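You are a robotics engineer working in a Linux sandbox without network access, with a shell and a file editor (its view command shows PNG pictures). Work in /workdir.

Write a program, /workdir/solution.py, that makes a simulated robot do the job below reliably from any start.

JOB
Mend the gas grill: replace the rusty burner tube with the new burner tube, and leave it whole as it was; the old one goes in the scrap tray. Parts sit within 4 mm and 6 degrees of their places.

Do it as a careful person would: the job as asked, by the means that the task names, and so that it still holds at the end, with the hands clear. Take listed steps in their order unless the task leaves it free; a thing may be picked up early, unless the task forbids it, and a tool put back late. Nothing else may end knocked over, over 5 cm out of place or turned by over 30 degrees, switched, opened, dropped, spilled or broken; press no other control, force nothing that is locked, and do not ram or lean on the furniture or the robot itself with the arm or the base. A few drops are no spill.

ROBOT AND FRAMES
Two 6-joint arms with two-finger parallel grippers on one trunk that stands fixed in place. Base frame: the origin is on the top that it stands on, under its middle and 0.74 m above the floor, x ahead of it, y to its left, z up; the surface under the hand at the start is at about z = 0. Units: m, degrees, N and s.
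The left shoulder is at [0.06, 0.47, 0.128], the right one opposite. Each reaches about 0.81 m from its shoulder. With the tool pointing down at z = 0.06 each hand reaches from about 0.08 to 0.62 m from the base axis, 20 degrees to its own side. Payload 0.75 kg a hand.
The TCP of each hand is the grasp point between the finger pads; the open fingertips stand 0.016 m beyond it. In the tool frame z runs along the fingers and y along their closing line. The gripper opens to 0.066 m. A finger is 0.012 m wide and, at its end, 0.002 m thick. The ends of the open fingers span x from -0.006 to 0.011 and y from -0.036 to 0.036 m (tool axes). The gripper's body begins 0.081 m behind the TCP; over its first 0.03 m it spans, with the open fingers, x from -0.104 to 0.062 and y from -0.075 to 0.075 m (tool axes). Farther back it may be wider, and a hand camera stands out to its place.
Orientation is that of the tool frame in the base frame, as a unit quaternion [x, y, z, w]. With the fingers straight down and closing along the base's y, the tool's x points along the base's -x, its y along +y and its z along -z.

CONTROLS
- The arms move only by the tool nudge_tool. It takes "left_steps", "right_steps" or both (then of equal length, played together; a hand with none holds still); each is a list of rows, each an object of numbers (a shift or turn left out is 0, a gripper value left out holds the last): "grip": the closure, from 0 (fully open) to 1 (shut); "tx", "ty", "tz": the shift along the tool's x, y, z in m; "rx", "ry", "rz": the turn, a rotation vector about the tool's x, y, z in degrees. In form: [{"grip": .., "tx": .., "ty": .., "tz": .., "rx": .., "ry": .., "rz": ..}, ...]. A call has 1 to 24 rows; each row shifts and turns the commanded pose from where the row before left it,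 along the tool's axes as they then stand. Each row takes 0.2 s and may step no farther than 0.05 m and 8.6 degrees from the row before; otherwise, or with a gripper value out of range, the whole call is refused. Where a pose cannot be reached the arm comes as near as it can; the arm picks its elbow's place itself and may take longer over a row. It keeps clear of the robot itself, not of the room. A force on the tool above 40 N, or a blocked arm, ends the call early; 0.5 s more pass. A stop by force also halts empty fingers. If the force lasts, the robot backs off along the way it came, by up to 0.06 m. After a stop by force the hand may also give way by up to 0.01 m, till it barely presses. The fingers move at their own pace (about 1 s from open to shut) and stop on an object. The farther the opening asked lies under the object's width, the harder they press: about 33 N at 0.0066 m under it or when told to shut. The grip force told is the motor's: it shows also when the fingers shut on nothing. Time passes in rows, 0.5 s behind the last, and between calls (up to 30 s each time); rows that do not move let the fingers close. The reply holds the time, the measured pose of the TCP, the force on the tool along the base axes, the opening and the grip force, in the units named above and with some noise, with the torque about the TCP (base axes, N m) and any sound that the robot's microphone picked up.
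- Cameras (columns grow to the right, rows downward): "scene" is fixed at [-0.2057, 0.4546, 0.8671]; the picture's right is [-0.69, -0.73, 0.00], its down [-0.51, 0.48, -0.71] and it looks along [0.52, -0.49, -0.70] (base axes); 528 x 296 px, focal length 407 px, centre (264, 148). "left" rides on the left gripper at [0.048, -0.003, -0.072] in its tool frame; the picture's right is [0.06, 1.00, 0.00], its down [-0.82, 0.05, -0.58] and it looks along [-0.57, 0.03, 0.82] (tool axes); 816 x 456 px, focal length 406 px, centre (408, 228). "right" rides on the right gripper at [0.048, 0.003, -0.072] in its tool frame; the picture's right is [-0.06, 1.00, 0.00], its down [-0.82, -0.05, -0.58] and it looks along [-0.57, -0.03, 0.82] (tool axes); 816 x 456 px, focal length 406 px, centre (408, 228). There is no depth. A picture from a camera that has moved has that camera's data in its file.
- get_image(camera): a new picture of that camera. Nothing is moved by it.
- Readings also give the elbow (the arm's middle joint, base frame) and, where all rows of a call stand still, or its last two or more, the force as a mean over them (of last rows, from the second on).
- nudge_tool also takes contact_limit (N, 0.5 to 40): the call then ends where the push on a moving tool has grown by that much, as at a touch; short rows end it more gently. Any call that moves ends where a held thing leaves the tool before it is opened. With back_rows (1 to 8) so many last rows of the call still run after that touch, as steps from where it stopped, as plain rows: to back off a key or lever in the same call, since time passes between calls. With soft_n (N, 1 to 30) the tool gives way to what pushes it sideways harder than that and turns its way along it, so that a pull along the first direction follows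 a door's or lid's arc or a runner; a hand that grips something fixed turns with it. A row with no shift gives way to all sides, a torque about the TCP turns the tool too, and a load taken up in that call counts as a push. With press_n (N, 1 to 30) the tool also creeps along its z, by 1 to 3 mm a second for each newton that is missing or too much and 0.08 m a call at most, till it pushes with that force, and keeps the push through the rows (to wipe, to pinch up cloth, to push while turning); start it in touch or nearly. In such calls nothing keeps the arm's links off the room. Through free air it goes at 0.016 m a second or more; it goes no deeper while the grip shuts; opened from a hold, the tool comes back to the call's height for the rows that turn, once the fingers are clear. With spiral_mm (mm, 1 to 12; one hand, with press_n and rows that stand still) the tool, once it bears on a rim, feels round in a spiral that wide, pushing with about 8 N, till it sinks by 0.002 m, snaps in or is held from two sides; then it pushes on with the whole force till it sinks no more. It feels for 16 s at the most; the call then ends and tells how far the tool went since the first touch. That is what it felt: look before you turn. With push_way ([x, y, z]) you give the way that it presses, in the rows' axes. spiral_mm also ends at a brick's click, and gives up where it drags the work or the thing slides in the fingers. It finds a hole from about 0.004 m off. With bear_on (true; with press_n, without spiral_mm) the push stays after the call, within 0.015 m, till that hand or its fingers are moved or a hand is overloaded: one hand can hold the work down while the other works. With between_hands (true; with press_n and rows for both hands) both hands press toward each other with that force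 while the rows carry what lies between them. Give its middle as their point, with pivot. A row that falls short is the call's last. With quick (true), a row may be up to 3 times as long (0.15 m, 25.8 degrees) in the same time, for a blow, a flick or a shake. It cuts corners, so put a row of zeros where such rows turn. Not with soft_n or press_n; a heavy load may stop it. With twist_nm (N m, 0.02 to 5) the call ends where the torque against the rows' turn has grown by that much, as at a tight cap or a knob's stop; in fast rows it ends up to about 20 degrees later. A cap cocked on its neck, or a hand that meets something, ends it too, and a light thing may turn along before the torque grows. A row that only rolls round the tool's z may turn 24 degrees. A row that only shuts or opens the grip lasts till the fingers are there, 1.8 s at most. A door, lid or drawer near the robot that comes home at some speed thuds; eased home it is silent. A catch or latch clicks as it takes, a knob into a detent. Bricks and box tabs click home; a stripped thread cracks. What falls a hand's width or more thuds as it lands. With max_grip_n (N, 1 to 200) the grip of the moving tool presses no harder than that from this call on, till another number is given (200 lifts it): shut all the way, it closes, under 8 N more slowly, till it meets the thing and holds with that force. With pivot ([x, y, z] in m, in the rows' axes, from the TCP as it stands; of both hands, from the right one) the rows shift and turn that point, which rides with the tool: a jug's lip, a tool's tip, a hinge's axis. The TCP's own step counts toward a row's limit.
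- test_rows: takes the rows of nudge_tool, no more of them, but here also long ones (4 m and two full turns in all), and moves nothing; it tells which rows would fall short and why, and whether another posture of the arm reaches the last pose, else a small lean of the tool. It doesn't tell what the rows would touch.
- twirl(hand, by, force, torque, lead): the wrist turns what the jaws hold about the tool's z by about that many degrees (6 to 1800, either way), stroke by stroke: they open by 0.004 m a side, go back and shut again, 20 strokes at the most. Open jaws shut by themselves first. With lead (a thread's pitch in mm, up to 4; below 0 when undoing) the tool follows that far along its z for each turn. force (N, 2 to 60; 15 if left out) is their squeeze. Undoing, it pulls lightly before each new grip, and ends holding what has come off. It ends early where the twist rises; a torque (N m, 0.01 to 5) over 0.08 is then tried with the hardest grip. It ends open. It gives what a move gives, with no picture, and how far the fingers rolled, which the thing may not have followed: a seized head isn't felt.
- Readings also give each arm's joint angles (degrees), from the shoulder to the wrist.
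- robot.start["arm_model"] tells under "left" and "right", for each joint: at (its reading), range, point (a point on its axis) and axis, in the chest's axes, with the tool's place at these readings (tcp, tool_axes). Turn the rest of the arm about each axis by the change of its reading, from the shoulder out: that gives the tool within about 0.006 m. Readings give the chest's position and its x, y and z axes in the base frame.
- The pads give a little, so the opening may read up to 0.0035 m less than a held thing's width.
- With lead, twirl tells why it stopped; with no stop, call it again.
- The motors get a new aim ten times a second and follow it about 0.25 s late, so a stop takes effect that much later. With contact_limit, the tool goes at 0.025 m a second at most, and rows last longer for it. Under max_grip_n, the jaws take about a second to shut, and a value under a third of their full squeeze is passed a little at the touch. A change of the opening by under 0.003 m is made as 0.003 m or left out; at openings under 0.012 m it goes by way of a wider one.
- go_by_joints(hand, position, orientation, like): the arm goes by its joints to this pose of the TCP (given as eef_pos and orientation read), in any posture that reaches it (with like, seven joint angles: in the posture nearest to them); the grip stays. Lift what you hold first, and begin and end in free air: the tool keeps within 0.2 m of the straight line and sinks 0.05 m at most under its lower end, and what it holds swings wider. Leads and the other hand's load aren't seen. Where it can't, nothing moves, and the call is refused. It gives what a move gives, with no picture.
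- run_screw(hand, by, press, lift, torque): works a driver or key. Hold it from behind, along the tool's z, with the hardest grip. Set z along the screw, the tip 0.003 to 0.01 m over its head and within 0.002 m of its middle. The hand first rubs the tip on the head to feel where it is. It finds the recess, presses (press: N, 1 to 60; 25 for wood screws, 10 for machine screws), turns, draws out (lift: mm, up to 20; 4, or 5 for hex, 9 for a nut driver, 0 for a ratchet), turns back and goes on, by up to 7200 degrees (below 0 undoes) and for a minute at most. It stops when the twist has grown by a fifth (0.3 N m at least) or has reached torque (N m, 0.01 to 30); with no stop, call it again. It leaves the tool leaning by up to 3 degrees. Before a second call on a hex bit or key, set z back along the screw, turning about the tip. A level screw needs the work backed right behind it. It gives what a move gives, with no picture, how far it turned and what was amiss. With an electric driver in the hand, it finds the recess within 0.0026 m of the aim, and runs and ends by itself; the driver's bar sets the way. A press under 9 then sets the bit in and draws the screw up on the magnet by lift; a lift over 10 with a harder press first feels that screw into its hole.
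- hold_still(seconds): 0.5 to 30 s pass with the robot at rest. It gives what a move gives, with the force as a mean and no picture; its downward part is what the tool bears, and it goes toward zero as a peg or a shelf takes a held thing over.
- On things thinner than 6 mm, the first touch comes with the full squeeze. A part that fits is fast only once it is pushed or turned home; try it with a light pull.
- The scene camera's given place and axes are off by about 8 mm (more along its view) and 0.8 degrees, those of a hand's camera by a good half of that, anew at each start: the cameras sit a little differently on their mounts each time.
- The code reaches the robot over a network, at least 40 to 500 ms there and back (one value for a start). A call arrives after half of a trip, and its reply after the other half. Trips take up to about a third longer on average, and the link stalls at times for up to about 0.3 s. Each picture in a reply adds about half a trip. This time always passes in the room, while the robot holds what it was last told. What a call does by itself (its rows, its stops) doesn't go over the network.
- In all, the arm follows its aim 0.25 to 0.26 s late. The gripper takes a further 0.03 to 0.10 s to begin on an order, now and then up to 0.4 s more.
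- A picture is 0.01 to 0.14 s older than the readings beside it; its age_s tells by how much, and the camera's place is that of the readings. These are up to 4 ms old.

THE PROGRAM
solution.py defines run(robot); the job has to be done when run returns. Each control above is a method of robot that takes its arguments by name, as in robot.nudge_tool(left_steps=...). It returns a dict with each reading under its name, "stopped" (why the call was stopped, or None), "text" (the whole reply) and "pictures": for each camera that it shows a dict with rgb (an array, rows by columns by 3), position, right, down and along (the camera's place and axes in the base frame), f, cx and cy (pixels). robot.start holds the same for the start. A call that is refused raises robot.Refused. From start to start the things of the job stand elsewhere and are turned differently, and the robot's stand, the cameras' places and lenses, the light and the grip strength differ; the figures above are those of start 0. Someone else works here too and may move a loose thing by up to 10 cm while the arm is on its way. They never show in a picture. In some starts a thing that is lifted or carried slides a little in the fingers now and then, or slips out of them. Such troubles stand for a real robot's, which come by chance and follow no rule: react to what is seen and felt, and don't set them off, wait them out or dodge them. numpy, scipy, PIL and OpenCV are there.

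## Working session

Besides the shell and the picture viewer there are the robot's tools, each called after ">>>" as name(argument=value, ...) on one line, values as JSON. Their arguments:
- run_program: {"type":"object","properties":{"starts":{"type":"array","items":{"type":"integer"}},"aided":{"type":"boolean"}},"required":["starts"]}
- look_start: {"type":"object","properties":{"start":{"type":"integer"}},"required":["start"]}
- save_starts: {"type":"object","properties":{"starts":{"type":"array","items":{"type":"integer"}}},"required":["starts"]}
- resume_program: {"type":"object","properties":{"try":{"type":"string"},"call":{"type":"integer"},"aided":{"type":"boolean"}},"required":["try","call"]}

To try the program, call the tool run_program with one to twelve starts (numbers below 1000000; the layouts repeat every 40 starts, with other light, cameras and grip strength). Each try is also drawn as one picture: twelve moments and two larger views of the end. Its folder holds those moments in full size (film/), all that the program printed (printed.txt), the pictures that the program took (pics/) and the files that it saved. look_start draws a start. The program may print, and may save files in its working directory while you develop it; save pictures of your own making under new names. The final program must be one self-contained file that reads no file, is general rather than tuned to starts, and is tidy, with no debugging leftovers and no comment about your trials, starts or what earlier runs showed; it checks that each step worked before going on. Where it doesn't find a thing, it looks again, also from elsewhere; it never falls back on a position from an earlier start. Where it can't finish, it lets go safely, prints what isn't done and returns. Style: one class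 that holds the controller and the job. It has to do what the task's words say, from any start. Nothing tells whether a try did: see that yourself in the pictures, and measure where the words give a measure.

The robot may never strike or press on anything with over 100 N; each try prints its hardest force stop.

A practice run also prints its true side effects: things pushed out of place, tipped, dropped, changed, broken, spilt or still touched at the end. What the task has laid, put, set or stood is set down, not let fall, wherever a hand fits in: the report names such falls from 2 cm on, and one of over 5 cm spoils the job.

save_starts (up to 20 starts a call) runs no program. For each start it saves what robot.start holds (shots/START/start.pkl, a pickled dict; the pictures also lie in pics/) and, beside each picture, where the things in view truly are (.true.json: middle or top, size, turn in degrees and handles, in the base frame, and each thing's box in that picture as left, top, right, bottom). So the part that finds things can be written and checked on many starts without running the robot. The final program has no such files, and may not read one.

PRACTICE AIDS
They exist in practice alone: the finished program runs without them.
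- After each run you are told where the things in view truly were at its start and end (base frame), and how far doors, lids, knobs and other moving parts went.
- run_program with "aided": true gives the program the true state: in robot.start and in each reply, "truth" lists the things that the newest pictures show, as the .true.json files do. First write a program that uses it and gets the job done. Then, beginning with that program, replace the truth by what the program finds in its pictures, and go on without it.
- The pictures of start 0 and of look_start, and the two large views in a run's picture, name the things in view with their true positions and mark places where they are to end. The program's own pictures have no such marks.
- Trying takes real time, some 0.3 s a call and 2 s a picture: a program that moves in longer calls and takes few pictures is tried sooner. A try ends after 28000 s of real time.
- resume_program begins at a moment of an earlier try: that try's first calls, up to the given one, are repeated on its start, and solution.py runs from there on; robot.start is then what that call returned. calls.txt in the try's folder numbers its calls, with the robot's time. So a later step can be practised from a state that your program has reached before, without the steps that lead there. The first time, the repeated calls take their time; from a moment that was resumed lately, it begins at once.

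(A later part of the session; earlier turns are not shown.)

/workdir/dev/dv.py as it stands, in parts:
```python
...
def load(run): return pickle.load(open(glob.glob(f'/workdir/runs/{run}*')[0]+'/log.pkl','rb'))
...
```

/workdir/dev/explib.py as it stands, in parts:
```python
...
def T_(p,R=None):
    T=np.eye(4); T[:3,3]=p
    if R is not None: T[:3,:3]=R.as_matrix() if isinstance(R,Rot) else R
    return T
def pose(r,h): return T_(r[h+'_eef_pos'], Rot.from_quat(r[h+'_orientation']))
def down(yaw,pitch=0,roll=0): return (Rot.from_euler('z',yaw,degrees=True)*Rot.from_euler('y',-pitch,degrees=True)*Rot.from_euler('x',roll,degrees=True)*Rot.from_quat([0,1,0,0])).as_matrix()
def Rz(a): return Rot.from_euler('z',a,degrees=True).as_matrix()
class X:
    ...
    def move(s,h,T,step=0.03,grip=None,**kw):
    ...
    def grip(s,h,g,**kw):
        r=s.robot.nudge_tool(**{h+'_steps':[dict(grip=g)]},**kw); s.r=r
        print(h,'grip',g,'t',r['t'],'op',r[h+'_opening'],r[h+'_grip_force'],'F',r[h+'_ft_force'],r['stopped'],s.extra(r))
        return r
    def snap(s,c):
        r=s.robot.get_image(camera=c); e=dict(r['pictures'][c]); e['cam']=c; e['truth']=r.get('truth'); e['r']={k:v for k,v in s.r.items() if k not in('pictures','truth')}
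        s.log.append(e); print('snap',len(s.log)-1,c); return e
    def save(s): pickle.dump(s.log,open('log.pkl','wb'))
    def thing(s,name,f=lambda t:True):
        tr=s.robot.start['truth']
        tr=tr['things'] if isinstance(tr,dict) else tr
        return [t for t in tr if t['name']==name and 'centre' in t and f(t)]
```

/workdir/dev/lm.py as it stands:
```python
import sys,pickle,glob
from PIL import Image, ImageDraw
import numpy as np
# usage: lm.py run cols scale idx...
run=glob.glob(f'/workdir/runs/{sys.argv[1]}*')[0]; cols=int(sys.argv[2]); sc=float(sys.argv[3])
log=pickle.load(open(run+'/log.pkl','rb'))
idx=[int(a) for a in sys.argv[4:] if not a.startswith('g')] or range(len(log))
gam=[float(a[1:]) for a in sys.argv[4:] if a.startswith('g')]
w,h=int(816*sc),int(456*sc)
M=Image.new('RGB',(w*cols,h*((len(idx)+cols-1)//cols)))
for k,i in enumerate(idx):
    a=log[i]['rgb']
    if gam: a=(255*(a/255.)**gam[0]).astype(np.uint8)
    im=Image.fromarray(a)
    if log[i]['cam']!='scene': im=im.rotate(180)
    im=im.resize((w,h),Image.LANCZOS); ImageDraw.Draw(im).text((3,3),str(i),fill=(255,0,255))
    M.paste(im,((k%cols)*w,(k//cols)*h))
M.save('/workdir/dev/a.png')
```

```bash
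cd /workdir && cat > dev/kin0.py <<'EOF'
JI=[0,1,3,4,5,6]
class Arm:
    def __init__(s,st,h,dq):
        s.m=st['arm_model'][h]; s.c=st['chest position']; s.dq=np.array(dq,float); s.h=h
    def fk(s,q,jac=False):
        m=s.m; T=T_(s.c); ax=[]
        for k,j in enumerate(JI):
            p=np.array(m['point'][j]); a=np.array(m['axis'][j]); a/=np.linalg.norm(a)
            ax.append((T[:3,:3]@p+T[:3,3],T[:3,:3]@a))
            T=T@T_(p,Rot.from_rotvec(a*np.radians(q[k]-m['at'][j])))@T_(-p)
        T=T@T_(m['tcp'],Rot.from_matrix(np.array(m['tool_axes']).T))
        if jac: return T,np.array([np.r_[np.cross(a,T[:3,3]-p),a] for p,a in ax]).T
        return T
    def ik(s,T,q):
        q=np.array(q,float)
        for it in range(60):
            A,J=s.fk(q,True); e=np.r_[T[:3,3]-A[:3,3],Rot.from_matrix(T[:3,:3]@A[:3,:3].T).as_rotvec()]
            if np.abs(e).max()<1e-6: break
            d=np.degrees(np.linalg.solve(J.T@J+1e-5*np.eye(6),J.T@e)); q+=d*min(1,20/np.abs(d).max())
        return q
    def read(s,T,q): return s.fk(s.ik(T,q+s.dq)-s.dq)
class Y(X):
    def setup(s,h,dq,G): s.arm=Arm(s.robot.start,h,dq); s.h=h; s.G=G
    def q(s): return np.array(s.r[s.h+'_joint angles'])[JI]
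    def true(s):
        q=s.q(); return s.arm.fk(q+s.arm.dq)@np.linalg.inv(s.arm.fk(q))@pose(s.r,s.h)
    def go(s,p,yaw,pitch=0,roll=0,fine=0,**kw):
        T=s.arm.read(s.G@T_(p,down(yaw,pitch,roll)),s.q()); r=s.move(s.h,T,**kw)
        for i in range(fine):
            M=pose(s.r,s.h); e=T[:3,3]-M[:3,3]
            if np.linalg.norm(e)<0.0007: break
            C=s.cmd[s.h].copy(); C[:3,3]+=e; C[:3,:3]=T[:3,:3]@M[:3,:3].T@C[:3,:3]; s.move(s.h,C)
        L=np.linalg.inv(s.G)@s.true(); print('   at',np.round(L[:3,3]*1e3,1),np.round(np.degrees(Rot.from_matrix(L[:3,:3]@down(yaw,pitch,roll).T).as_rotvec()),1),s.r[s.h+'_joint angles'])
        return r
EOF
cat > dev/e2.py <<'EOF'
def run(robot):
    x=Y(robot)
    g=x.thing('gas grill')[0]
    G=T_([g['centre'][0],g['centre'][1],0],Rz(g['yaw']))@T_([0,0.018,0])@T_([0.0002,0.0012,0],Rz(-0.73))
    x.setup('left',[2.81,-0.24,0.32,-5.31,-1.51,-0.53],G); go=x.go
    def truth(e): print([(t['name'],t.get('centre'),t['yaw'],t.get('tilt')) for t in e['truth'] if 'centre' in t and t['name'] not in('leaflet','scrap tray')])
    x.move('right',T_([0.25,-0.5,0.3],down(0)))
    go([0.084,0,0.2],180,grip=0.12); go([0.084,0,0.155],180,fine=3); x.snap('left')
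    go([0.084,0,0.130],180,fine=2,step=0.01); x.snap('left')
    x.grip('left',1); x.snap('left')
    go([0.084,0,0.16],180,step=0.005); truth(x.snap('left'))
    go([0.084,0,0.19],180); 
    go([-0.30,-0.0,0.19],180); go([-0.34,0.0,0.06],180); truth(x.snap('left'))
    go([-0.34,0.0,0.015],180,step=0.005,contact_limit=5); truth(x.snap('left'))
    x.grip('left',0.12); go([-0.34,0.0,0.1],180); truth(x.snap('left')); x.grip('left',0)
    go([-0.34,0.0,0.2],180); x.snap('left')
    go([0.084,0,0.2],180); x.snap('left')
    go([0.084,-0.07,0.19],90); x.snap('left')
    go([0.084,0.03,0.17],90,-10); x.snap('left')
    go([0.084,0.0,0.15],90,0); x.snap('left')
    go([0.084,0.0,0.17],0,0); x.snap('left')
    go([0.084,0.0,0.17],-60,0); x.snap('left')
    go([0.084,0.0,0.17],90,0); 
    x.save()
EOF
cat dev/explib.py dev/kin0.py dev/e2.py > solution.py
```

```text
(no output)
```

>>> run_program(starts=[32], aided=true)

```text
start 32: the program ran to its end; ended at 47 s after 40 calls; force stops 0; side effects: none; picture: runs/006_start32/film.png
truly, at the start (base frame, m): gas grill middle [0.348, 0.244, 0.064], turned -115.0 degrees; burner tube middle [0.404, 0.311, 0.058], turned -115.0 degrees; heat shield middle [0.4, 0.312, 0.088], turned -115.0 degrees; grill grate middle [0.4, 0.312, 0.116], turned -115.0 degrees; burner tube middle [0.195, -0.123, 0.013], turned -87.0 degrees; heat shield middle [0.33, 0.16, 0.088], turned -115.0 degrees; grill grate middle [0.329, 0.16, 0.116], turned -115.0 degrees; rusty burner tube middle [0.333, 0.158, 0.058], turned -115.0 degrees; scrap tray top [0.3, -0.235, 0.004], turned -90.0 degrees; scrap tray middle [0.3, -0.235, 0.014], turned -90.0 degrees; leaflet middle [0.573, -0.229, 0.133], turned -91.0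 degrees
truly, at the end (base frame, m): gas grill middle [0.348, 0.244, 0.064], turned -115.0 degrees; burner tube middle [0.404, 0.311, 0.058], turned -115.0 degrees; heat shield middle [0.4, 0.312, 0.088], turned -115.0 degrees; grill grate middle [0.4, 0.312, 0.116], turned -115.0 degrees; burner tube middle [0.195, -0.123, 0.013], turned -87.0 degrees; heat shield middle [0.33, 0.16, 0.088], turned -115.0 degrees; rusty burner tube middle [0.333, 0.158, 0.058], turned -115.0 degrees; scrap tray top [0.3, -0.235, 0.004], turned -90.0 degrees; scrap tray middle [0.3, -0.235, 0.014], turned -90.0 degrees
123, 0.013], -87.0, 0), ('heat shield', [0.33, 0.16, 0.088], -115.0, 0), ('grill grate', [0.508, 0.544, 0.009], -115.0, 0)]
left grip 0.12 t 23.7 op 0.0584 0.0 F [1.0, -0.1, 0.8] None []
left t 24.9 to [0.509 0.546 0.101] err [ -2.   -1.3 -12.2] [-0.6  1.4 -0.1] F [1.0, 0.6, -1.6] op 0.0584 0.0 None []
   at [-338.    -1.4   87.6] [-1.1 -1.1 -0.1] [-11.9, 24.0, 0.0, 83.6, 5.7, 75.3, 55.4]
snap 6 left
[('gas grill', [0.348, 0.244, 0.064], -115.0, 0), ('burner tube', [0.404, 0.311, 0.058], -115.0, 0), ('heat shield', [0.4, 0.312, 0.088], -115.0, 0), ('grill grate', [0.4, 0.312, 0.116], -115.0, 0), ('burner tube', [0.195, -0.123, 0.013], -87.0, 0), ('heat shield', [0.33, 0.16, 0.088], -115.0, 0), ('grill grate', [0.508, 0.544, 0.009], -115.0, 0)]
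left grip 0 t 26.0 op 0.066 0.0 F [-0.4, -0.4, -1.4] None []
left t 27.4 to [0.509 0.545 0.201] err [  0.4   1.1 -11.5] [-0.3  1.4  0.4] F [-0.1, -0.7, -3.2] op 0.066 0.1 None []
   at [-3.411e+02 -1.000e-01  1.884e+02] [-1.1 -0.8  0.4] [-12.0, 21.5, 0.0, 68.1, 5.4, 93.3, 55.9]
snap 7 left
left t 31.2 to [0.328 0.163 0.201] err [-0.9  2.6 -2. ] [ 0.7 -0.5 -0.2] F [-2.2, 2.2, -1.0] op 0.066 0.0 None []
   at [ 82.   -1.8 198.3] [ 0.2  0.8 -0.2] [46.5, 9.9, 0.0, 83.1, 4.5, 88.7, 113.9]
snap 8 left
left t 34.3 to [0.263 0.192 0.191] err [ 1.6 -0.9 -6. ] [1.4 0.3 0.6] F [2.4, -2.6, 0.5] op 0.066 0.2 None []
   at [ 84.2 -68.  184.1] [-0.8  1.1  0.6] [51.1, -0.4, 0.0, 98.9, 4.7, 84.1, 29.4]
snap 9 left
left t 35.9 to [0.356 0.151 0.173] err [-2.9  2.  -2.2] [ 0.9 -0.3  0.4] F [-3.4, 2.6, -0.9] op 0.066 0.0 None []
   at [ 83.3  26.6 168. ] [-0.   0.9  0.3] [43.5, 22.4, 0.0, 71.1, 8.0, 97.5, 21.6]
snap 10 left
left t 37.0 to [0.328 0.164 0.151] err [ 0.4  1.8 -6.9] [ 1.3  0.8 -0.2] F [3.2, -2.7, 0.2] op 0.066 0.1 None []
   at [ 82.1  -0.4 143.1] [-1.2  0.9 -0.1] [46.2, 12.5, 0.0, 90.1, 4.9, 80.3, 23.8]
snap 11 left
left t 40.1 to [0.328 0.164 0.171] err [  0.    2.3 -11.2] [1.8 0.8 0.4] F [0.5, 0.1, -2.3] op 0.066 0.1 None []
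   at [ 81.9  -0.8 158.9] [-1.4  1.3  0.4] [46.4, 11.9, 0.0, 87.9, 4.6, 83.4, -65.5]
snap 12 left
left t 42.5 to [0.328 0.164 0.171] err [ 0.1  1.7 -9.1] [1.7 0.7 0.7] F [-0.4, 0.4, -1.2] op 0.066 0.1 None []
   at [ 82.4  -0.4 161. ] [-1.2  1.2  0.7] [46.4, 11.8, 0.0, 87.5, 4.6, 83.6, -125.2]
snap 13 left
left t 47.0 to [0.328 0.164 0.171] err [-0.1  1.3 -7.8] [ 1.6  0.3 -0.4] F [0.5, -0.8, 0.2] op 0.066 0.0 None []
   at [ 82.9  -0.5 162.3] [-0.9  1.4 -0.4] [46.5, 11.8, 0.0, 87.4, 4.5, 83.7, 23.8]
```

```bash
cd /workdir && head -42 runs/006_start32/printed.txt | cut -c1-220; python3 dev/lm.py 006 2 1 2 3 7 8 9 10 11 13 g0.7
```

```text
right t 1.2 to [ 0.25 -0.5   0.3 ] err [1.  1.5 0.8] [ 0.   0.  -0.1] F [0.6, 0.3, 1.8] op 0.066 0.2 None []
left t 3.6 to [0.328 0.163 0.201] err [-2.2  0.7  0.6] [ 0.4  0.3 -0.3] F [-1.9, 2.2, -1.4] op 0.058 0.1 None []
   at [ 84.2  -2.2 200.6] [-0.5  0.3 -0.2] [46.4, 10.2, 0.0, 82.1, 5.3, 89.6, 113.8]
left t 4.6 to [0.328 0.164 0.156] err [ 0.4 -1.9  6.2] [-0.3 -0.3 -0.3] F [0.3, -1.0, 1.9] op 0.058 0.0 None []
left t 5.4 to [0.328 0.165 0.15 ] err [ 0.8 -1.5  5.7] [-0.2 -0.3 -0.4] F [0.1, -0.4, 1.3] op 0.058 0.1 None []
left t 6.2 to [0.327 0.165 0.15 ] err [ 1.5 -0.5  3.9] [-0.2 -0.2 -0.3] F [1.0, -0.8, 1.8] op 0.058 0.1 None []
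left t 7.0 to [0.327 0.164 0.152] err [2.2 0.5 1.9] [-0.2  0.1  0. ] F [-0.6, 0.4, 0.1] op 0.058 0.0 None []
   at [ 82.7   0.2 152.9] [-0.3 -0.1  0.3] [46.0, 11.3, 0.0, 89.8, 5.4, 80.5, 113.9]
snap 0 left
left t 8.3 to [0.328 0.164 0.131] err [1.8 0.  4.8] [-0.3 -0.3  0.2] F [0.2, -0.1, 0.6] op 0.058 0.0 None []
left t 9.1 to [0.327 0.164 0.126] err [ 3.  -0.5  4.6] [-0.5 -0.5  0.3] F [0.5, 0.1, 1.4] op 0.058 0.1 None []
left t 9.9 to [0.325 0.164 0.126] err [ 3.5 -0.4  3.6] [-0.6 -0.7  0.4] F [-0.6, 0.5, 1.0] op 0.058 0.0 None []
   at [ 83.8   0.5 129. ] [ 0.2 -0.1  0.1] [46.2, 12.4, 0.0, 93.0, 5.3, 75.9, 113.8]
snap 1 left
left grip 1 t 11.5 op 0.0466 19.4 F [1.8, -0.9, 7.1] None []
snap 2 left
left t 13.7 to [0.328 0.164 0.161] err [ -0.8   1.  -12.7] [1.3 1.3 0.2] F [-0.2, -1.2, -5.8] op 0.0466 19.4 None []
   at [ 83.4  -1.2 147.1] [-1.7  0.7  0.2] [46.2, 12.4, 0.0, 89.5, 5.4, 81.3, 114.0]
snap 3 left
[('gas grill', [0.348, 0.244, 0.064], -115.0, 0), ('burner tube', [0.404, 0.311, 0.058], -115.0, 0), ('heat shield', [0.4, 0.312, 0.088], -115.0, 0), ('grill grate', [0.4, 0.312, 0.116], -115.0, 0), ('burner tube', [0.19
left t 14.8 to [0.328 0.163 0.191] err [  0.3  -0.1 -14.7] [1.5 1.5 0.2] F [-0.3, 0.1, -5.0] op 0.0466 19.4 None []
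   at [ 83.9   0.2 175.2] [-1.9  0.8  0.2] [46.2, 12.1, 0.0, 84.4, 5.4, 87.0, 113.9]
left t 18.0 to [0.492 0.508 0.191] err [-2.7 -0.5 -6.2] [-0.6  1.1  0.4] F [-4.2, -1.1, -4.4] op 0.0466 19.4 None []
   at [-298.4   -2.4  183.6] [-0.7 -0.9  0.4] [-7.7, 16.0, 0.0, 77.2, 5.7, 89.4, 60.3]
left t 19.6 to [0.509 0.546 0.06 ] err [ 0.1 -2.8 -1.4] [-0.7  0.3 -0.1] F [0.6, -0.3, -2.6] op 0.0466 20.2 None []
   at [-337.6    1.1   58.3] [ 0.  -0.7 -0.1] [-11.8, 25.6, 0.0, 86.8, 6.1, 69.4, 55.4]
snap 4 left
[('gas grill', [0.348, 0.244, 0.064], -115.0, 0), ('burner tube', [0.404, 0.311, 0.058], -115.0, 0), ('heat shield', [0.4, 0.312, 0.088], -115.0, 0), ('grill grate', [0.4, 0.312, 0.116], -115.0, 0), ('burner tube', [0.19
left t 22.6 to [0.509 0.547 0.015] err [ 0.2 -3.4  4.2] [-0.9  0.3 -0.1] F [-1.0, -0.2, -1.9] op 0.0464 19.8 stopped in row 10 (left hand): the force on the tool changed by as much as was asked; the commanded pose now li
   at [-337.     1.4   18.9] [ 0.  -0.9 -0. ] [-11.8, 29.0, 0.0, 89.6, 6.2, 63.4, 55.4]
snap 5 left
[('gas grill', [0.348, 0.244, 0.064], -115.0, 0), ('burner tube', [0.404, 0.311, 0.058], -115.0, 0), ('heat shield', [0.4, 0.312, 0.088], -115.0, 0), ('grill grate', [0.4, 0.312, 0.116], -115.0, 0), ('burner tube', [0.19
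left grip 0.12 t 23.7 op 0.0584 0.0 F [1.0, -0.1, 0.8] None []
left t 24.9 to [0.509 0.546 0.101] err [ -2.   -1.3 -12.2] [-0.6  1.4 -0.1] F [1.0, 0.6, -1.6] op 0.0584 0.0 None []
   at [-338.    -1.4   87.6] [-1.1 -1.1 -0.1] [-11.9, 24.0, 0.0, 83.6, 5.7, 75.3, 55.4]
snap 6 left
[('gas grill', [0.348, 0.244, 0.064], -115.0, 0), ('burner tube', [0.404, 0.311, 0.058], -115.0, 0), ('heat shield', [0.4, 0.312, 0.088], -115.0, 0), ('grill grate', [0.4, 0.312, 0.116], -115.0, 0), ('burner tube', [0.19
left grip 0 t 26.0 op 0.066 0.0 F [-0.4, -0.4, -1.4] None []
left t 27.4 to [0.509 0.545 0.201] err [  0.4   1.1 -11.5] [-0.3  1.4  0.4] F [-0.1, -0.7, -3.2] op 0.066 0.1 None []
   at [-3.411e+02 -1.000e-01  1.884e+02] [-1.1 -0.8  0.4] [-12.0, 21.5, 0.0, 68.1, 5.4, 93.3, 55.9]
snap 7 left
left t 31.2 to [0.328 0.163 0.201] err [-0.9  2.6 -2. ] [ 0.7 -0.5 -0.2] F [-2.2, 2.2, -1.0] op 0.066 0.0 None []
```

View /workdir/dev/a.png

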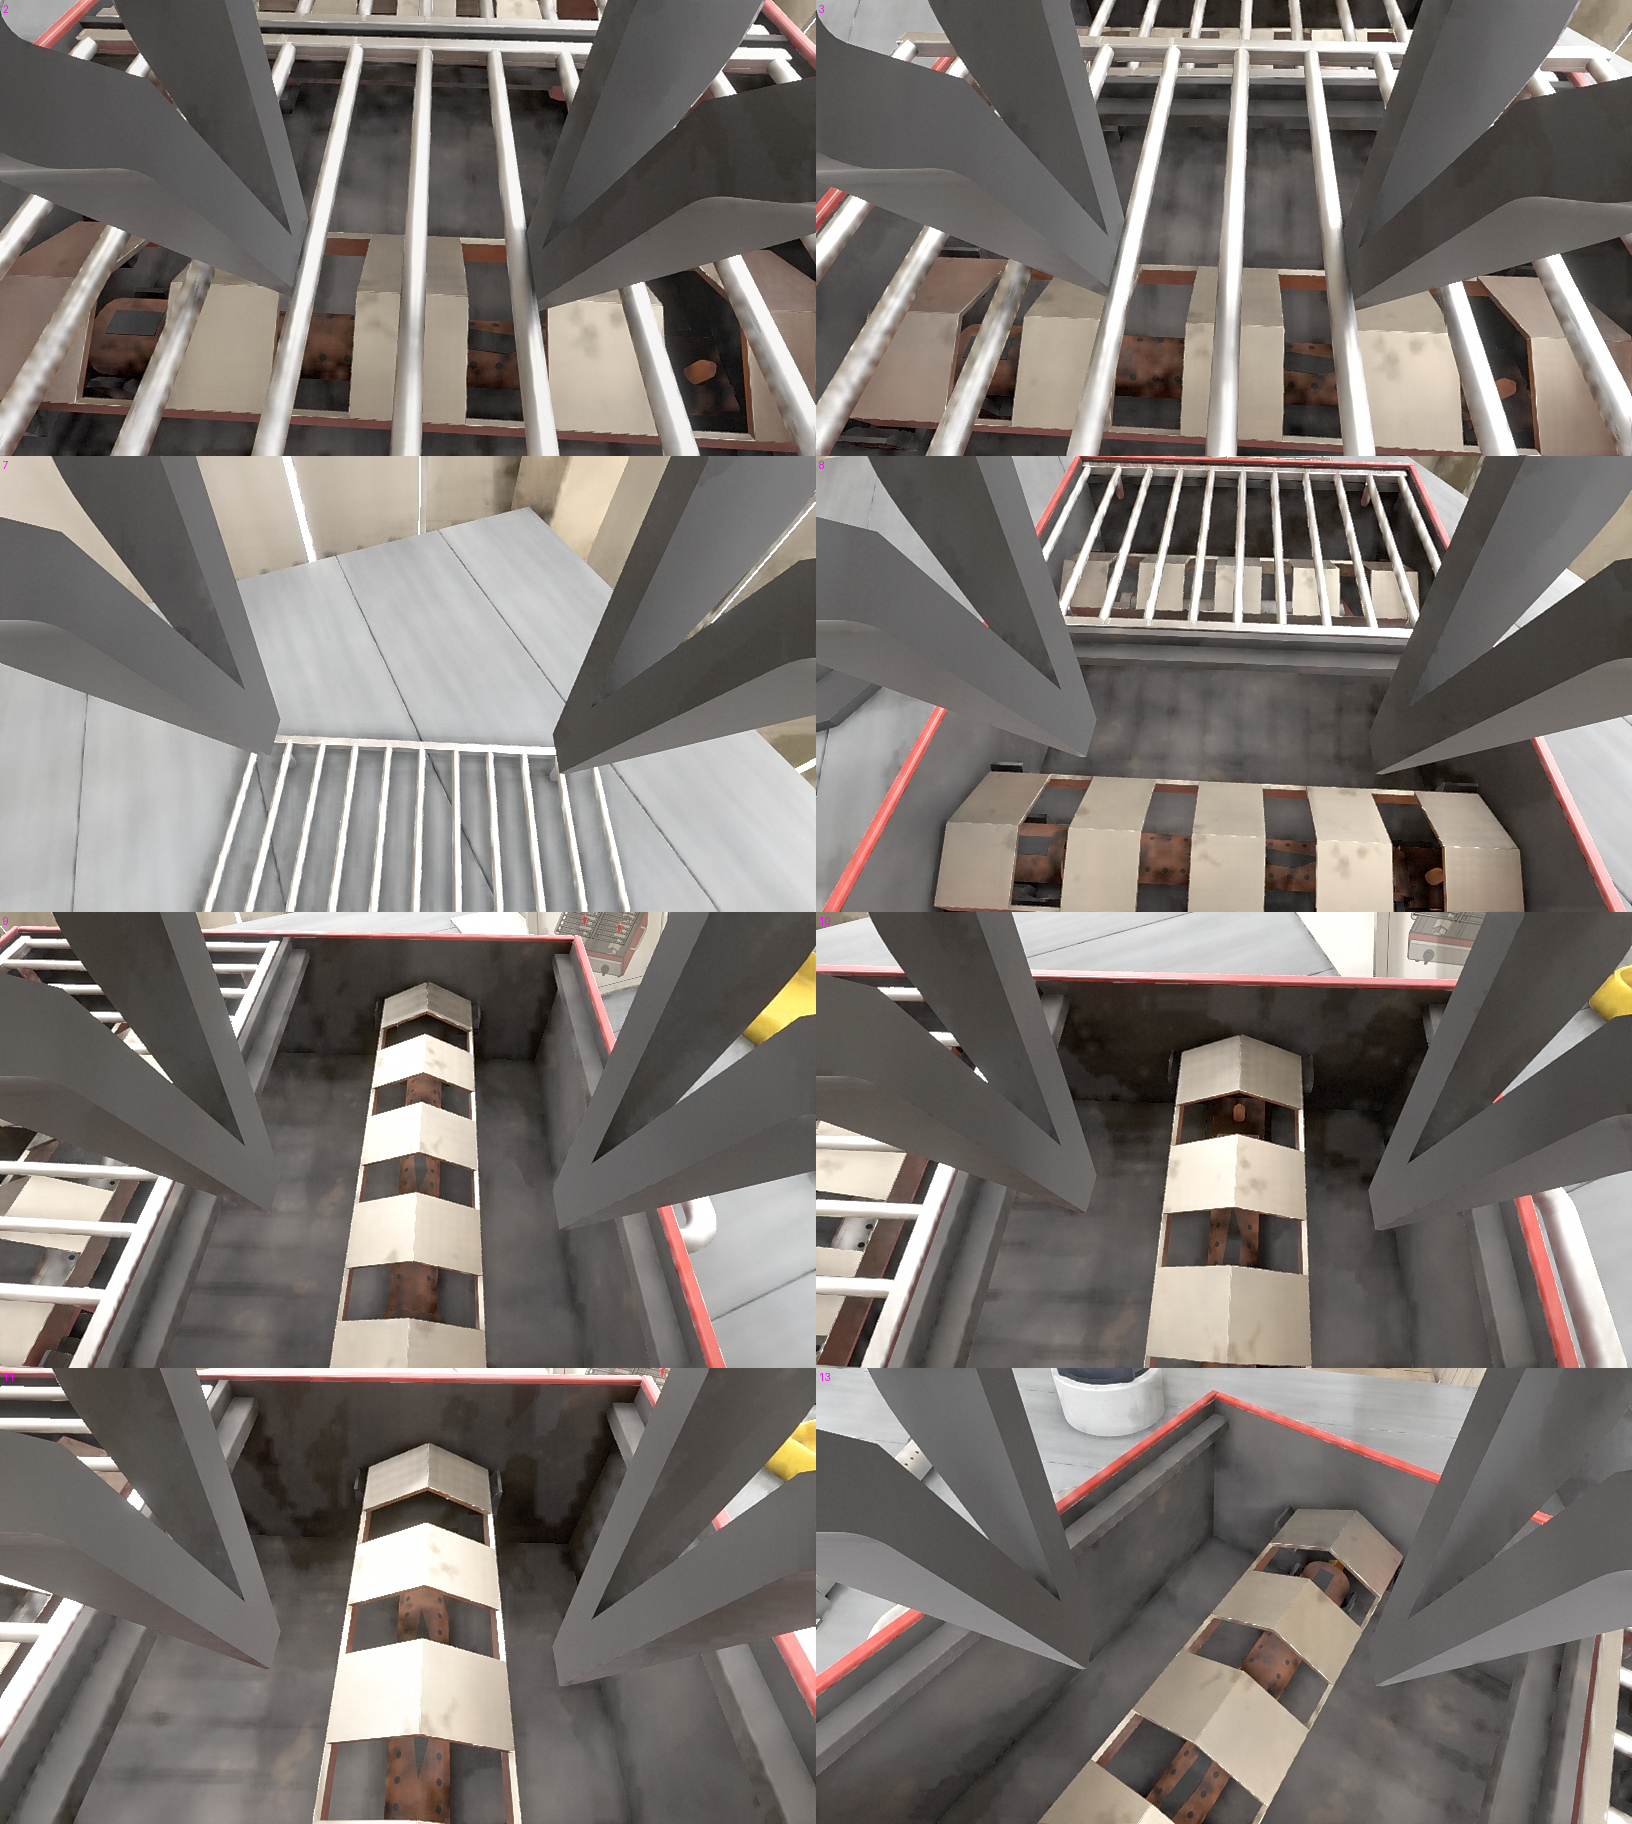

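```bash
cd /workdir && grep stopped runs/006_start32/printed.txt; cat > dev/e3.py <<'EOF'
def run(robot):
    x=Y(robot)
    G=T_([0.348,0.244,0],Rz(-115))@T_([0,0.018,0])@T_([0.0002,0.0012,0],Rz(-0.73))
    print(robot.start.keys())
    if 'arm_model' not in robot.start: robot.start['arm_model']=pickle.load(open('/workdir/shots/32/start.pkl','rb'))['arm_model']
    x.setup('left',[2.81,-0.24,0.32,-5.31,-1.51,-0.53],G); go=x.go
    def truth(e): print([(t['name'],t.get('centre'),t['yaw'],t.get('tilt')) for t in e['truth'] if 'centre' in t and t['name'] not in('leaflet','scrap tray')])
    x.cmd['left'][2,3]+=0.008
    go([0.084,0,0.125],90,fine=2); x.snap('left')
    go([0.084,0,0.088],90,fine=2,step=0.01); x.snap('left')
    x.grip('left',1); x.snap('left')
    go([0.084,0,0.13],90,step=0.005); truth(x.snap('left'))
    go([0.084,0,0.20],90); truth(x.snap('left'))
    go([-0.084,-0.0,0.20],90); truth(x.snap('left'))
    go([-0.084,0.0,0.135],90,step=0.005,contact_limit=5); truth(x.snap('left'))
    x.grip('left',0); go([-0.084,0.0,0.22],90); truth(x.snap('left'))
    go([0.084,0,0.2],180); x.snap('left')
    go([0.084,-0.07,0.19],90); x.snap('left')
    go([0.084,0.04,0.16],90,-10); x.snap('left')
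    go([0.084,0.04,0.12],90,0); x.snap('left')
    go([0.084,0.04,0.16],120,-10); x.snap('left')
    go([0.084,0.0,0.17],0,0); x.snap('left')
    go([0.084,-0.04,0.15],-60,0); x.snap('left')
    go([0.084,-0.04,0.13],-90,0); x.snap('left')
    go([0.084,0.0,0.17],0,0); go([0.084,0.0,0.15],90,0); 
    go([0.084,0.0,0.10],90,0,fine=2); x.snap('left')
    go([0.084,0.0,0.063],90,0,fine=2,step=0.01); x.snap('left')
    x.grip('left',1); x.snap('left')
    x.save()
EOF
cat dev/explib.py dev/kin0.py dev/e3.py > solution.py
```

```text
left t 22.6 to [0.509 0.547 0.015] err [ 0.2 -3.4  4.2] [-0.9  0.3 -0.1] F [-1.0, -0.2, -1.9] op 0.0464 19.8 stopped in row 10 (left hand): the force on the tool changed by as much as was asked; the commanded pose now lies on the row's line, as far along as the tool got ["stopped in row 10 (left hand): the force on the tool changed by as much as was asked; the commanded pose now lies on the row's line, as far along as the tool got"]
```

>>> resume_program(try="runs/006_start32", call=40, aided=true)

```text
start 32: the program ran to its end; ended at 98 s after 49 calls; force stops 0; side effects: gg burner old is still touched; picture: runs/007_start32/film.png
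truly, at the start (base frame, m): gas grill middle [0.348, 0.244, 0.064], turned -115.0 degrees; burner tube middle [0.404, 0.311, 0.058], turned -115.0 degrees; heat shield middle [0.4, 0.312, 0.088], turned -115.0 degrees; grill grate middle [0.4, 0.312, 0.116], turned -115.0 degrees; burner tube middle [0.195, -0.123, 0.013], turned -87.0 degrees; heat shield middle [0.33, 0.16, 0.088], turned -115.0 degrees; grill grate middle [0.329, 0.16, 0.116], turned -115.0 degrees; rusty burner tube middle [0.333, 0.158, 0.058], turned -115.0 degrees; scrap tray top [0.3, -0.235, 0.004], turned -90.0 degrees; scrap tray middle [0.3, -0.235, 0.014], turned -90.0 degrees; leaflet middle [0.573, -0.229, 0.133], turned -91.0 degrees
truly, at the end (base frame, m): gas grill middle [0.348, 0.244, 0.064], turned -115.0 degrees; burner tube middle [0.404, 0.311, 0.058], turned -115.0 degrees; heat shield middle [0.4, 0.312, 0.088], turned -115.0 degrees; grill grate middle [0.4, 0.313, 0.116], turned -115.0 degrees; burner tube middle [0.195, -0.123, 0.013], turned -87.0 degrees; heat shield middle [0.401, 0.313, 0.138], turned -114.0 degrees; rusty burner tube middle [0.333, 0.159, 0.058], turned -115.0 degrees; scrap tray top [0.3, -0.235, 0.004], turned -90.0 degrees; scrap tray middle [0.3, -0.235, 0.014], turned -90.0 degrees
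[]
   at [ 84.2  39.  159.3] [-0.3  0.5 -0.1] [42.9, 25.3, 0.0, 68.1, 8.4, 97.9, 20.6]
snap 10 left
left t 75.3 to [0.365 0.148 0.121] err [ 0.2 -0.7 -7.7] [ 1.3  1.3 -0.4] F [3.5, -3.2, -0.7] op 0.0656 0.0 None []
   at [ 84.4  40.5 112.2] [-1.7  0.7 -0.2] [44.3, 21.4, 0.0, 82.8, 5.3, 79.1, 21.6]
snap 11 left
left t 76.9 to [0.366 0.147 0.164] err [-1.1 -0.5 -0.7] [ 0.5  0.2 -0.5] F [-4.2, 2.8, -0.9] op 0.0656 0.1 None []
   at [ 85.   39.3 159.4] [-0.4  0.4 -0.4] [41.2, 23.5, 0.0, 71.1, 12.5, 94.3, 48.2]
snap 12 left
left t 80.6 to [0.328 0.164 0.171] err [ 1.3 -1.3 -5.1] [1.1 1.  0.2] F [2.7, -3.3, 2.1] op 0.0656 0.1 None []
   at [ 84.6   1.8 164.8] [-1.3  0.6  0.3] [46.3, 12.2, 0.0, 86.2, 5.2, 84.5, -65.8]
snap 13 left
left t 82.9 to [0.291 0.18  0.151] err [ 1.5 -0.2 -4.2] [1.2 0.7 0.2] F [3.4, -3.7, 1.1] op 0.0656 0.0 None []
   at [ 83.5 -38.6 145.7] [-1.1  0.8  0.3] [48.6, 6.0, 0.0, 98.4, 5.1, 78.4, -123.5]
snap 14 left
left t 84.5 to [0.291 0.18  0.131] err [ 0.5 -0.6  3.3] [0.4 0.1 0.1] F [-0.6, -0.9, 0.8] op 0.0656 0.1 None []
   at [ 84.3 -39.2 133.4] [-0.2  0.4  0.2] [48.8, 5.9, 0.0, 101.0, 5.1, 74.8, -153.4]
snap 15 left
left t 87.6 to [0.328 0.164 0.171] err [-2.8 -0.  -0.3] [ 0.6  0.2 -0.8] F [-2.4, 2.6, -0.8] op 0.0656 0.1 None []
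   at [ 85.2  -2.4 169.7] [-0.4  0.5 -0.7] [46.7, 10.8, 0.0, 87.3, 5.0, 84.0, -66.4]
left t 90.6 to [0.328 0.164 0.151] err [-1.5 -0.9  2. ] [ 0.2  0.  -0.7] F [0.3, 0.4, 0.7] op 0.0656 0.2 None []
   at [ 85.4  -0.9 152. ] [-0.1  0.2 -0.6] [46.6, 11.5, 0.0, 89.7, 5.2, 80.5, 23.5]
left t 91.6 to [0.329 0.164 0.101] err [-1.9 -1.2  4.5] [ 0.2  0.  -0.5] F [0.3, -0.4, 1.5] op 0.0656 0.1 None []
left t 92.4 to [0.331 0.165 0.096] err [-2.3 -2.2  2.8] [ 0.4  0.2 -0.5] F [0.7, -1.2, 1.1] op 0.0656 0.0 None []
left t 93.2 to [0.331 0.166 0.098] err [-1.6 -2.3  0.5] [ 0.5  0.4 -0.4] F [-0.6, 1.4, -1.1] op 0.0656 0.0 None []
   at [83.8  0.7 97.7] [-0.2  0.   0. ] [46.2, 14.4, 0.0, 96.4, 5.4, 70.9, 23.8]
snap 16 left
left t 94.7 to [0.329 0.164 0.064] err [ 0.3 -0.4  4.8] [ 0.   0.1 -0.1] F [-0.6, -0.5, 1.3] op 0.0656 0.2 None []
left t 95.5 to [0.329 0.165 0.059] err [ 0.9 -1.2  4.7] [ 0.   0.2 -0.1] F [0.5, -0.7, 1.7] op 0.0656 0.0 None []
left t 96.3 to [0.329 0.166 0.059] err [ 0.9 -0.7  3.2] [ 0.1  0.4 -0.1] F [1.5, -0.9, 1.0] op 0.0656 0.1 None []
   at [83.5 -0.1 61.5] [-0.2  0.1 -0. ] [46.2, 17.0, 0.0, 100.0, 5.4, 64.6, 23.7]
snap 17 left
left grip 1 t 97.9 op 0.0188 20.0 F [1.2, -0.4, 4.5] None []
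snap 18 left
```

```bash
cd /workdir && head -32 runs/007_start32/printed.txt | cut -c1-200; python3 dev/lm.py 007 2 1 2 3 5 7 8 9 10 11 g0.7; cp dev/a.png dev/b.png;  python3 dev/lm.py 007 2 1 12 13 14 15 16 18 g0.6
```

```text
dict_keys(['stopped', 'text', 't', 'left_eef_pos', 'left_orientation', 'left_ft_force', 'left_wrist_torque', 'left_opening', 'left_grip_force', 'left_joint angles', 'left_elbow', 'right_eef_pos', 'rig
left t 48.0 to [0.328 0.164 0.126] err [ 0.1 -2.4  2.6] [-0.7 -1.   0.1] F [-0.4, -0.9, 0.5] op 0.066 0.1 None []
left t 48.8 to [0.328 0.166 0.123] err [ 1.2 -3.5  1.9] [-1.6 -1.5  0.3] F [-0.2, -0.7, 1.0] op 0.066 0.1 None []
left t 49.6 to [0.327 0.167 0.124] err [-1.2 -0.8 -2.1] [-0.9 -0.6  0.3] F [-2.4, 2.1, -0.9] op 0.066 0.1 None []
   at [ 82.3  -3.4 120.9] [-1.1  0.3  0.1] [46.1, 12.8, 0.0, 94.0, 5.5, 75.7, 23.6]
snap 0 left
left t 51.1 to [0.329 0.164 0.089] err [ 2.7 -1.7  2.3] [-1.  -1.   0.3] F [0.0, 0.1, 0.9] op 0.066 0.0 None []
left t 51.9 to [0.326 0.166 0.086] err [ 3.6 -2.   1.7] [-1.4 -1.5  0.6] F [0.1, -0.7, 0.9] op 0.066 0.0 None []
left t 52.7 to [0.325 0.166 0.087] err [ 2.  -0.4 -0.7] [-1.  -1.2  0.5] F [-1.1, 0.9, 0.1] op 0.066 0.0 None []
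   at [83.1 -2.1 85.5] [-0.4  0.3 -0. ] [46.3, 15.0, 0.0, 98.0, 5.3, 69.0, 23.9]
snap 1 left
left grip 1 t 54.3 op 0.0556 19.8 F [-0.2, 2.2, 2.2] None []
snap 2 left
left t 56.9 to [0.328 0.164 0.131] err [ -1.4   1.  -14.7] [0.5 0.4 0.4] F [1.1, -0.1, -4.6] op 0.0556 20.4 None []
   at [ 83.8  -1.9 115.3] [-0.5  0.2  0.2] [46.3, 13.2, 0.0, 94.7, 5.4, 74.3, 24.0]
snap 3 left
[('gas grill', [0.348, 0.244, 0.064], -115.0, 0), ('burner tube', [0.404, 0.311, 0.058], -115.0, 0), ('heat shield', [0.4, 0.312, 0.088], -115.0, 0), ('grill grate', [0.4, 0.312, 0.116], -115.0, 0), (
left t 58.2 to [0.328 0.164 0.201] err [ -0.7   0.6 -14.1] [0.3 0.4 0.4] F [0.1, -0.1, -3.6] op 0.0556 20.1 None []
   at [ 83.7  -0.9 185.8] [-0.5  0.1  0.2] [46.2, 10.6, 0.0, 84.4, 5.4, 87.0, 24.0]
snap 4 left
[('gas grill', [0.348, 0.244, 0.064], -115.0, 0), ('burner tube', [0.404, 0.311, 0.058], -115.0, 0), ('heat shield', [0.4, 0.312, 0.088], -115.0, 0), ('grill grate', [0.4, 0.312, 0.116], -115.0, 0), (
left t 60.1 to [0.399 0.313 0.201] err [  2.7   2.  -10.1] [-0.6  0.5  0.6] F [3.1, -1.8, -0.7] op 0.0556 19.7 None []
   at [-86.9   1.3 189.7] [-0.3 -0.7  0.4] [21.3, 4.4, 0.0, 92.0, 6.0, 85.4, -0.8]
snap 5 left
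[('gas grill', [0.348, 0.244, 0.064], -115.0, 0), ('burner tube', [0.404, 0.311, 0.058], -115.0, 0), ('heat shield', [0.4, 0.312, 0.088], -115.0, 0), ('grill grate', [0.4, 0.312, 0.116], -115.0, 0), (
left t 63.8 to [0.399 0.313 0.136] err [-0.8  1.   7.3] [-1.3 -0.9  0.5] F [-0.3, -0.2, 0.6] op 0.0556 19.6 stopped in row 14 (left hand): the force on the tool changed by as much as was asked; the co
   at [-84.7  -1.4 142.1] [ 1.3 -0.8  0.5] [21.5, 4.6, 0.0, 100.9, 6.2, 74.7, -0.7]
snap 6 left
[('gas grill', [0.348, 0.244, 0.064], -115.0, 0), ('burner tube', [0.404, 0.311, 0.058], -115.0, 0), ('heat shield', [0.4, 0.312, 0.088], -115.0, 0), ('grill grate', [0.4, 0.312, 0.116], -115.0, 0), (
left grip 0 t 64.9 op 0.0656 0.1 F [-1.3, 0.7, -0.6] None []
left t 66.1 to [0.399 0.313 0.221] err [ 1.1 -0.8 -7. ] [ 0.2  1.1 -0.1] F [-0.6, 0.1, -1.5] op 0.0656 0.0 None []
   at [-83.7   1.2 212.8] [-1.1 -0.2 -0.1] [22.0, 4.6, 0.0, 87.2, 5.5, 90.8, -0.4]
```

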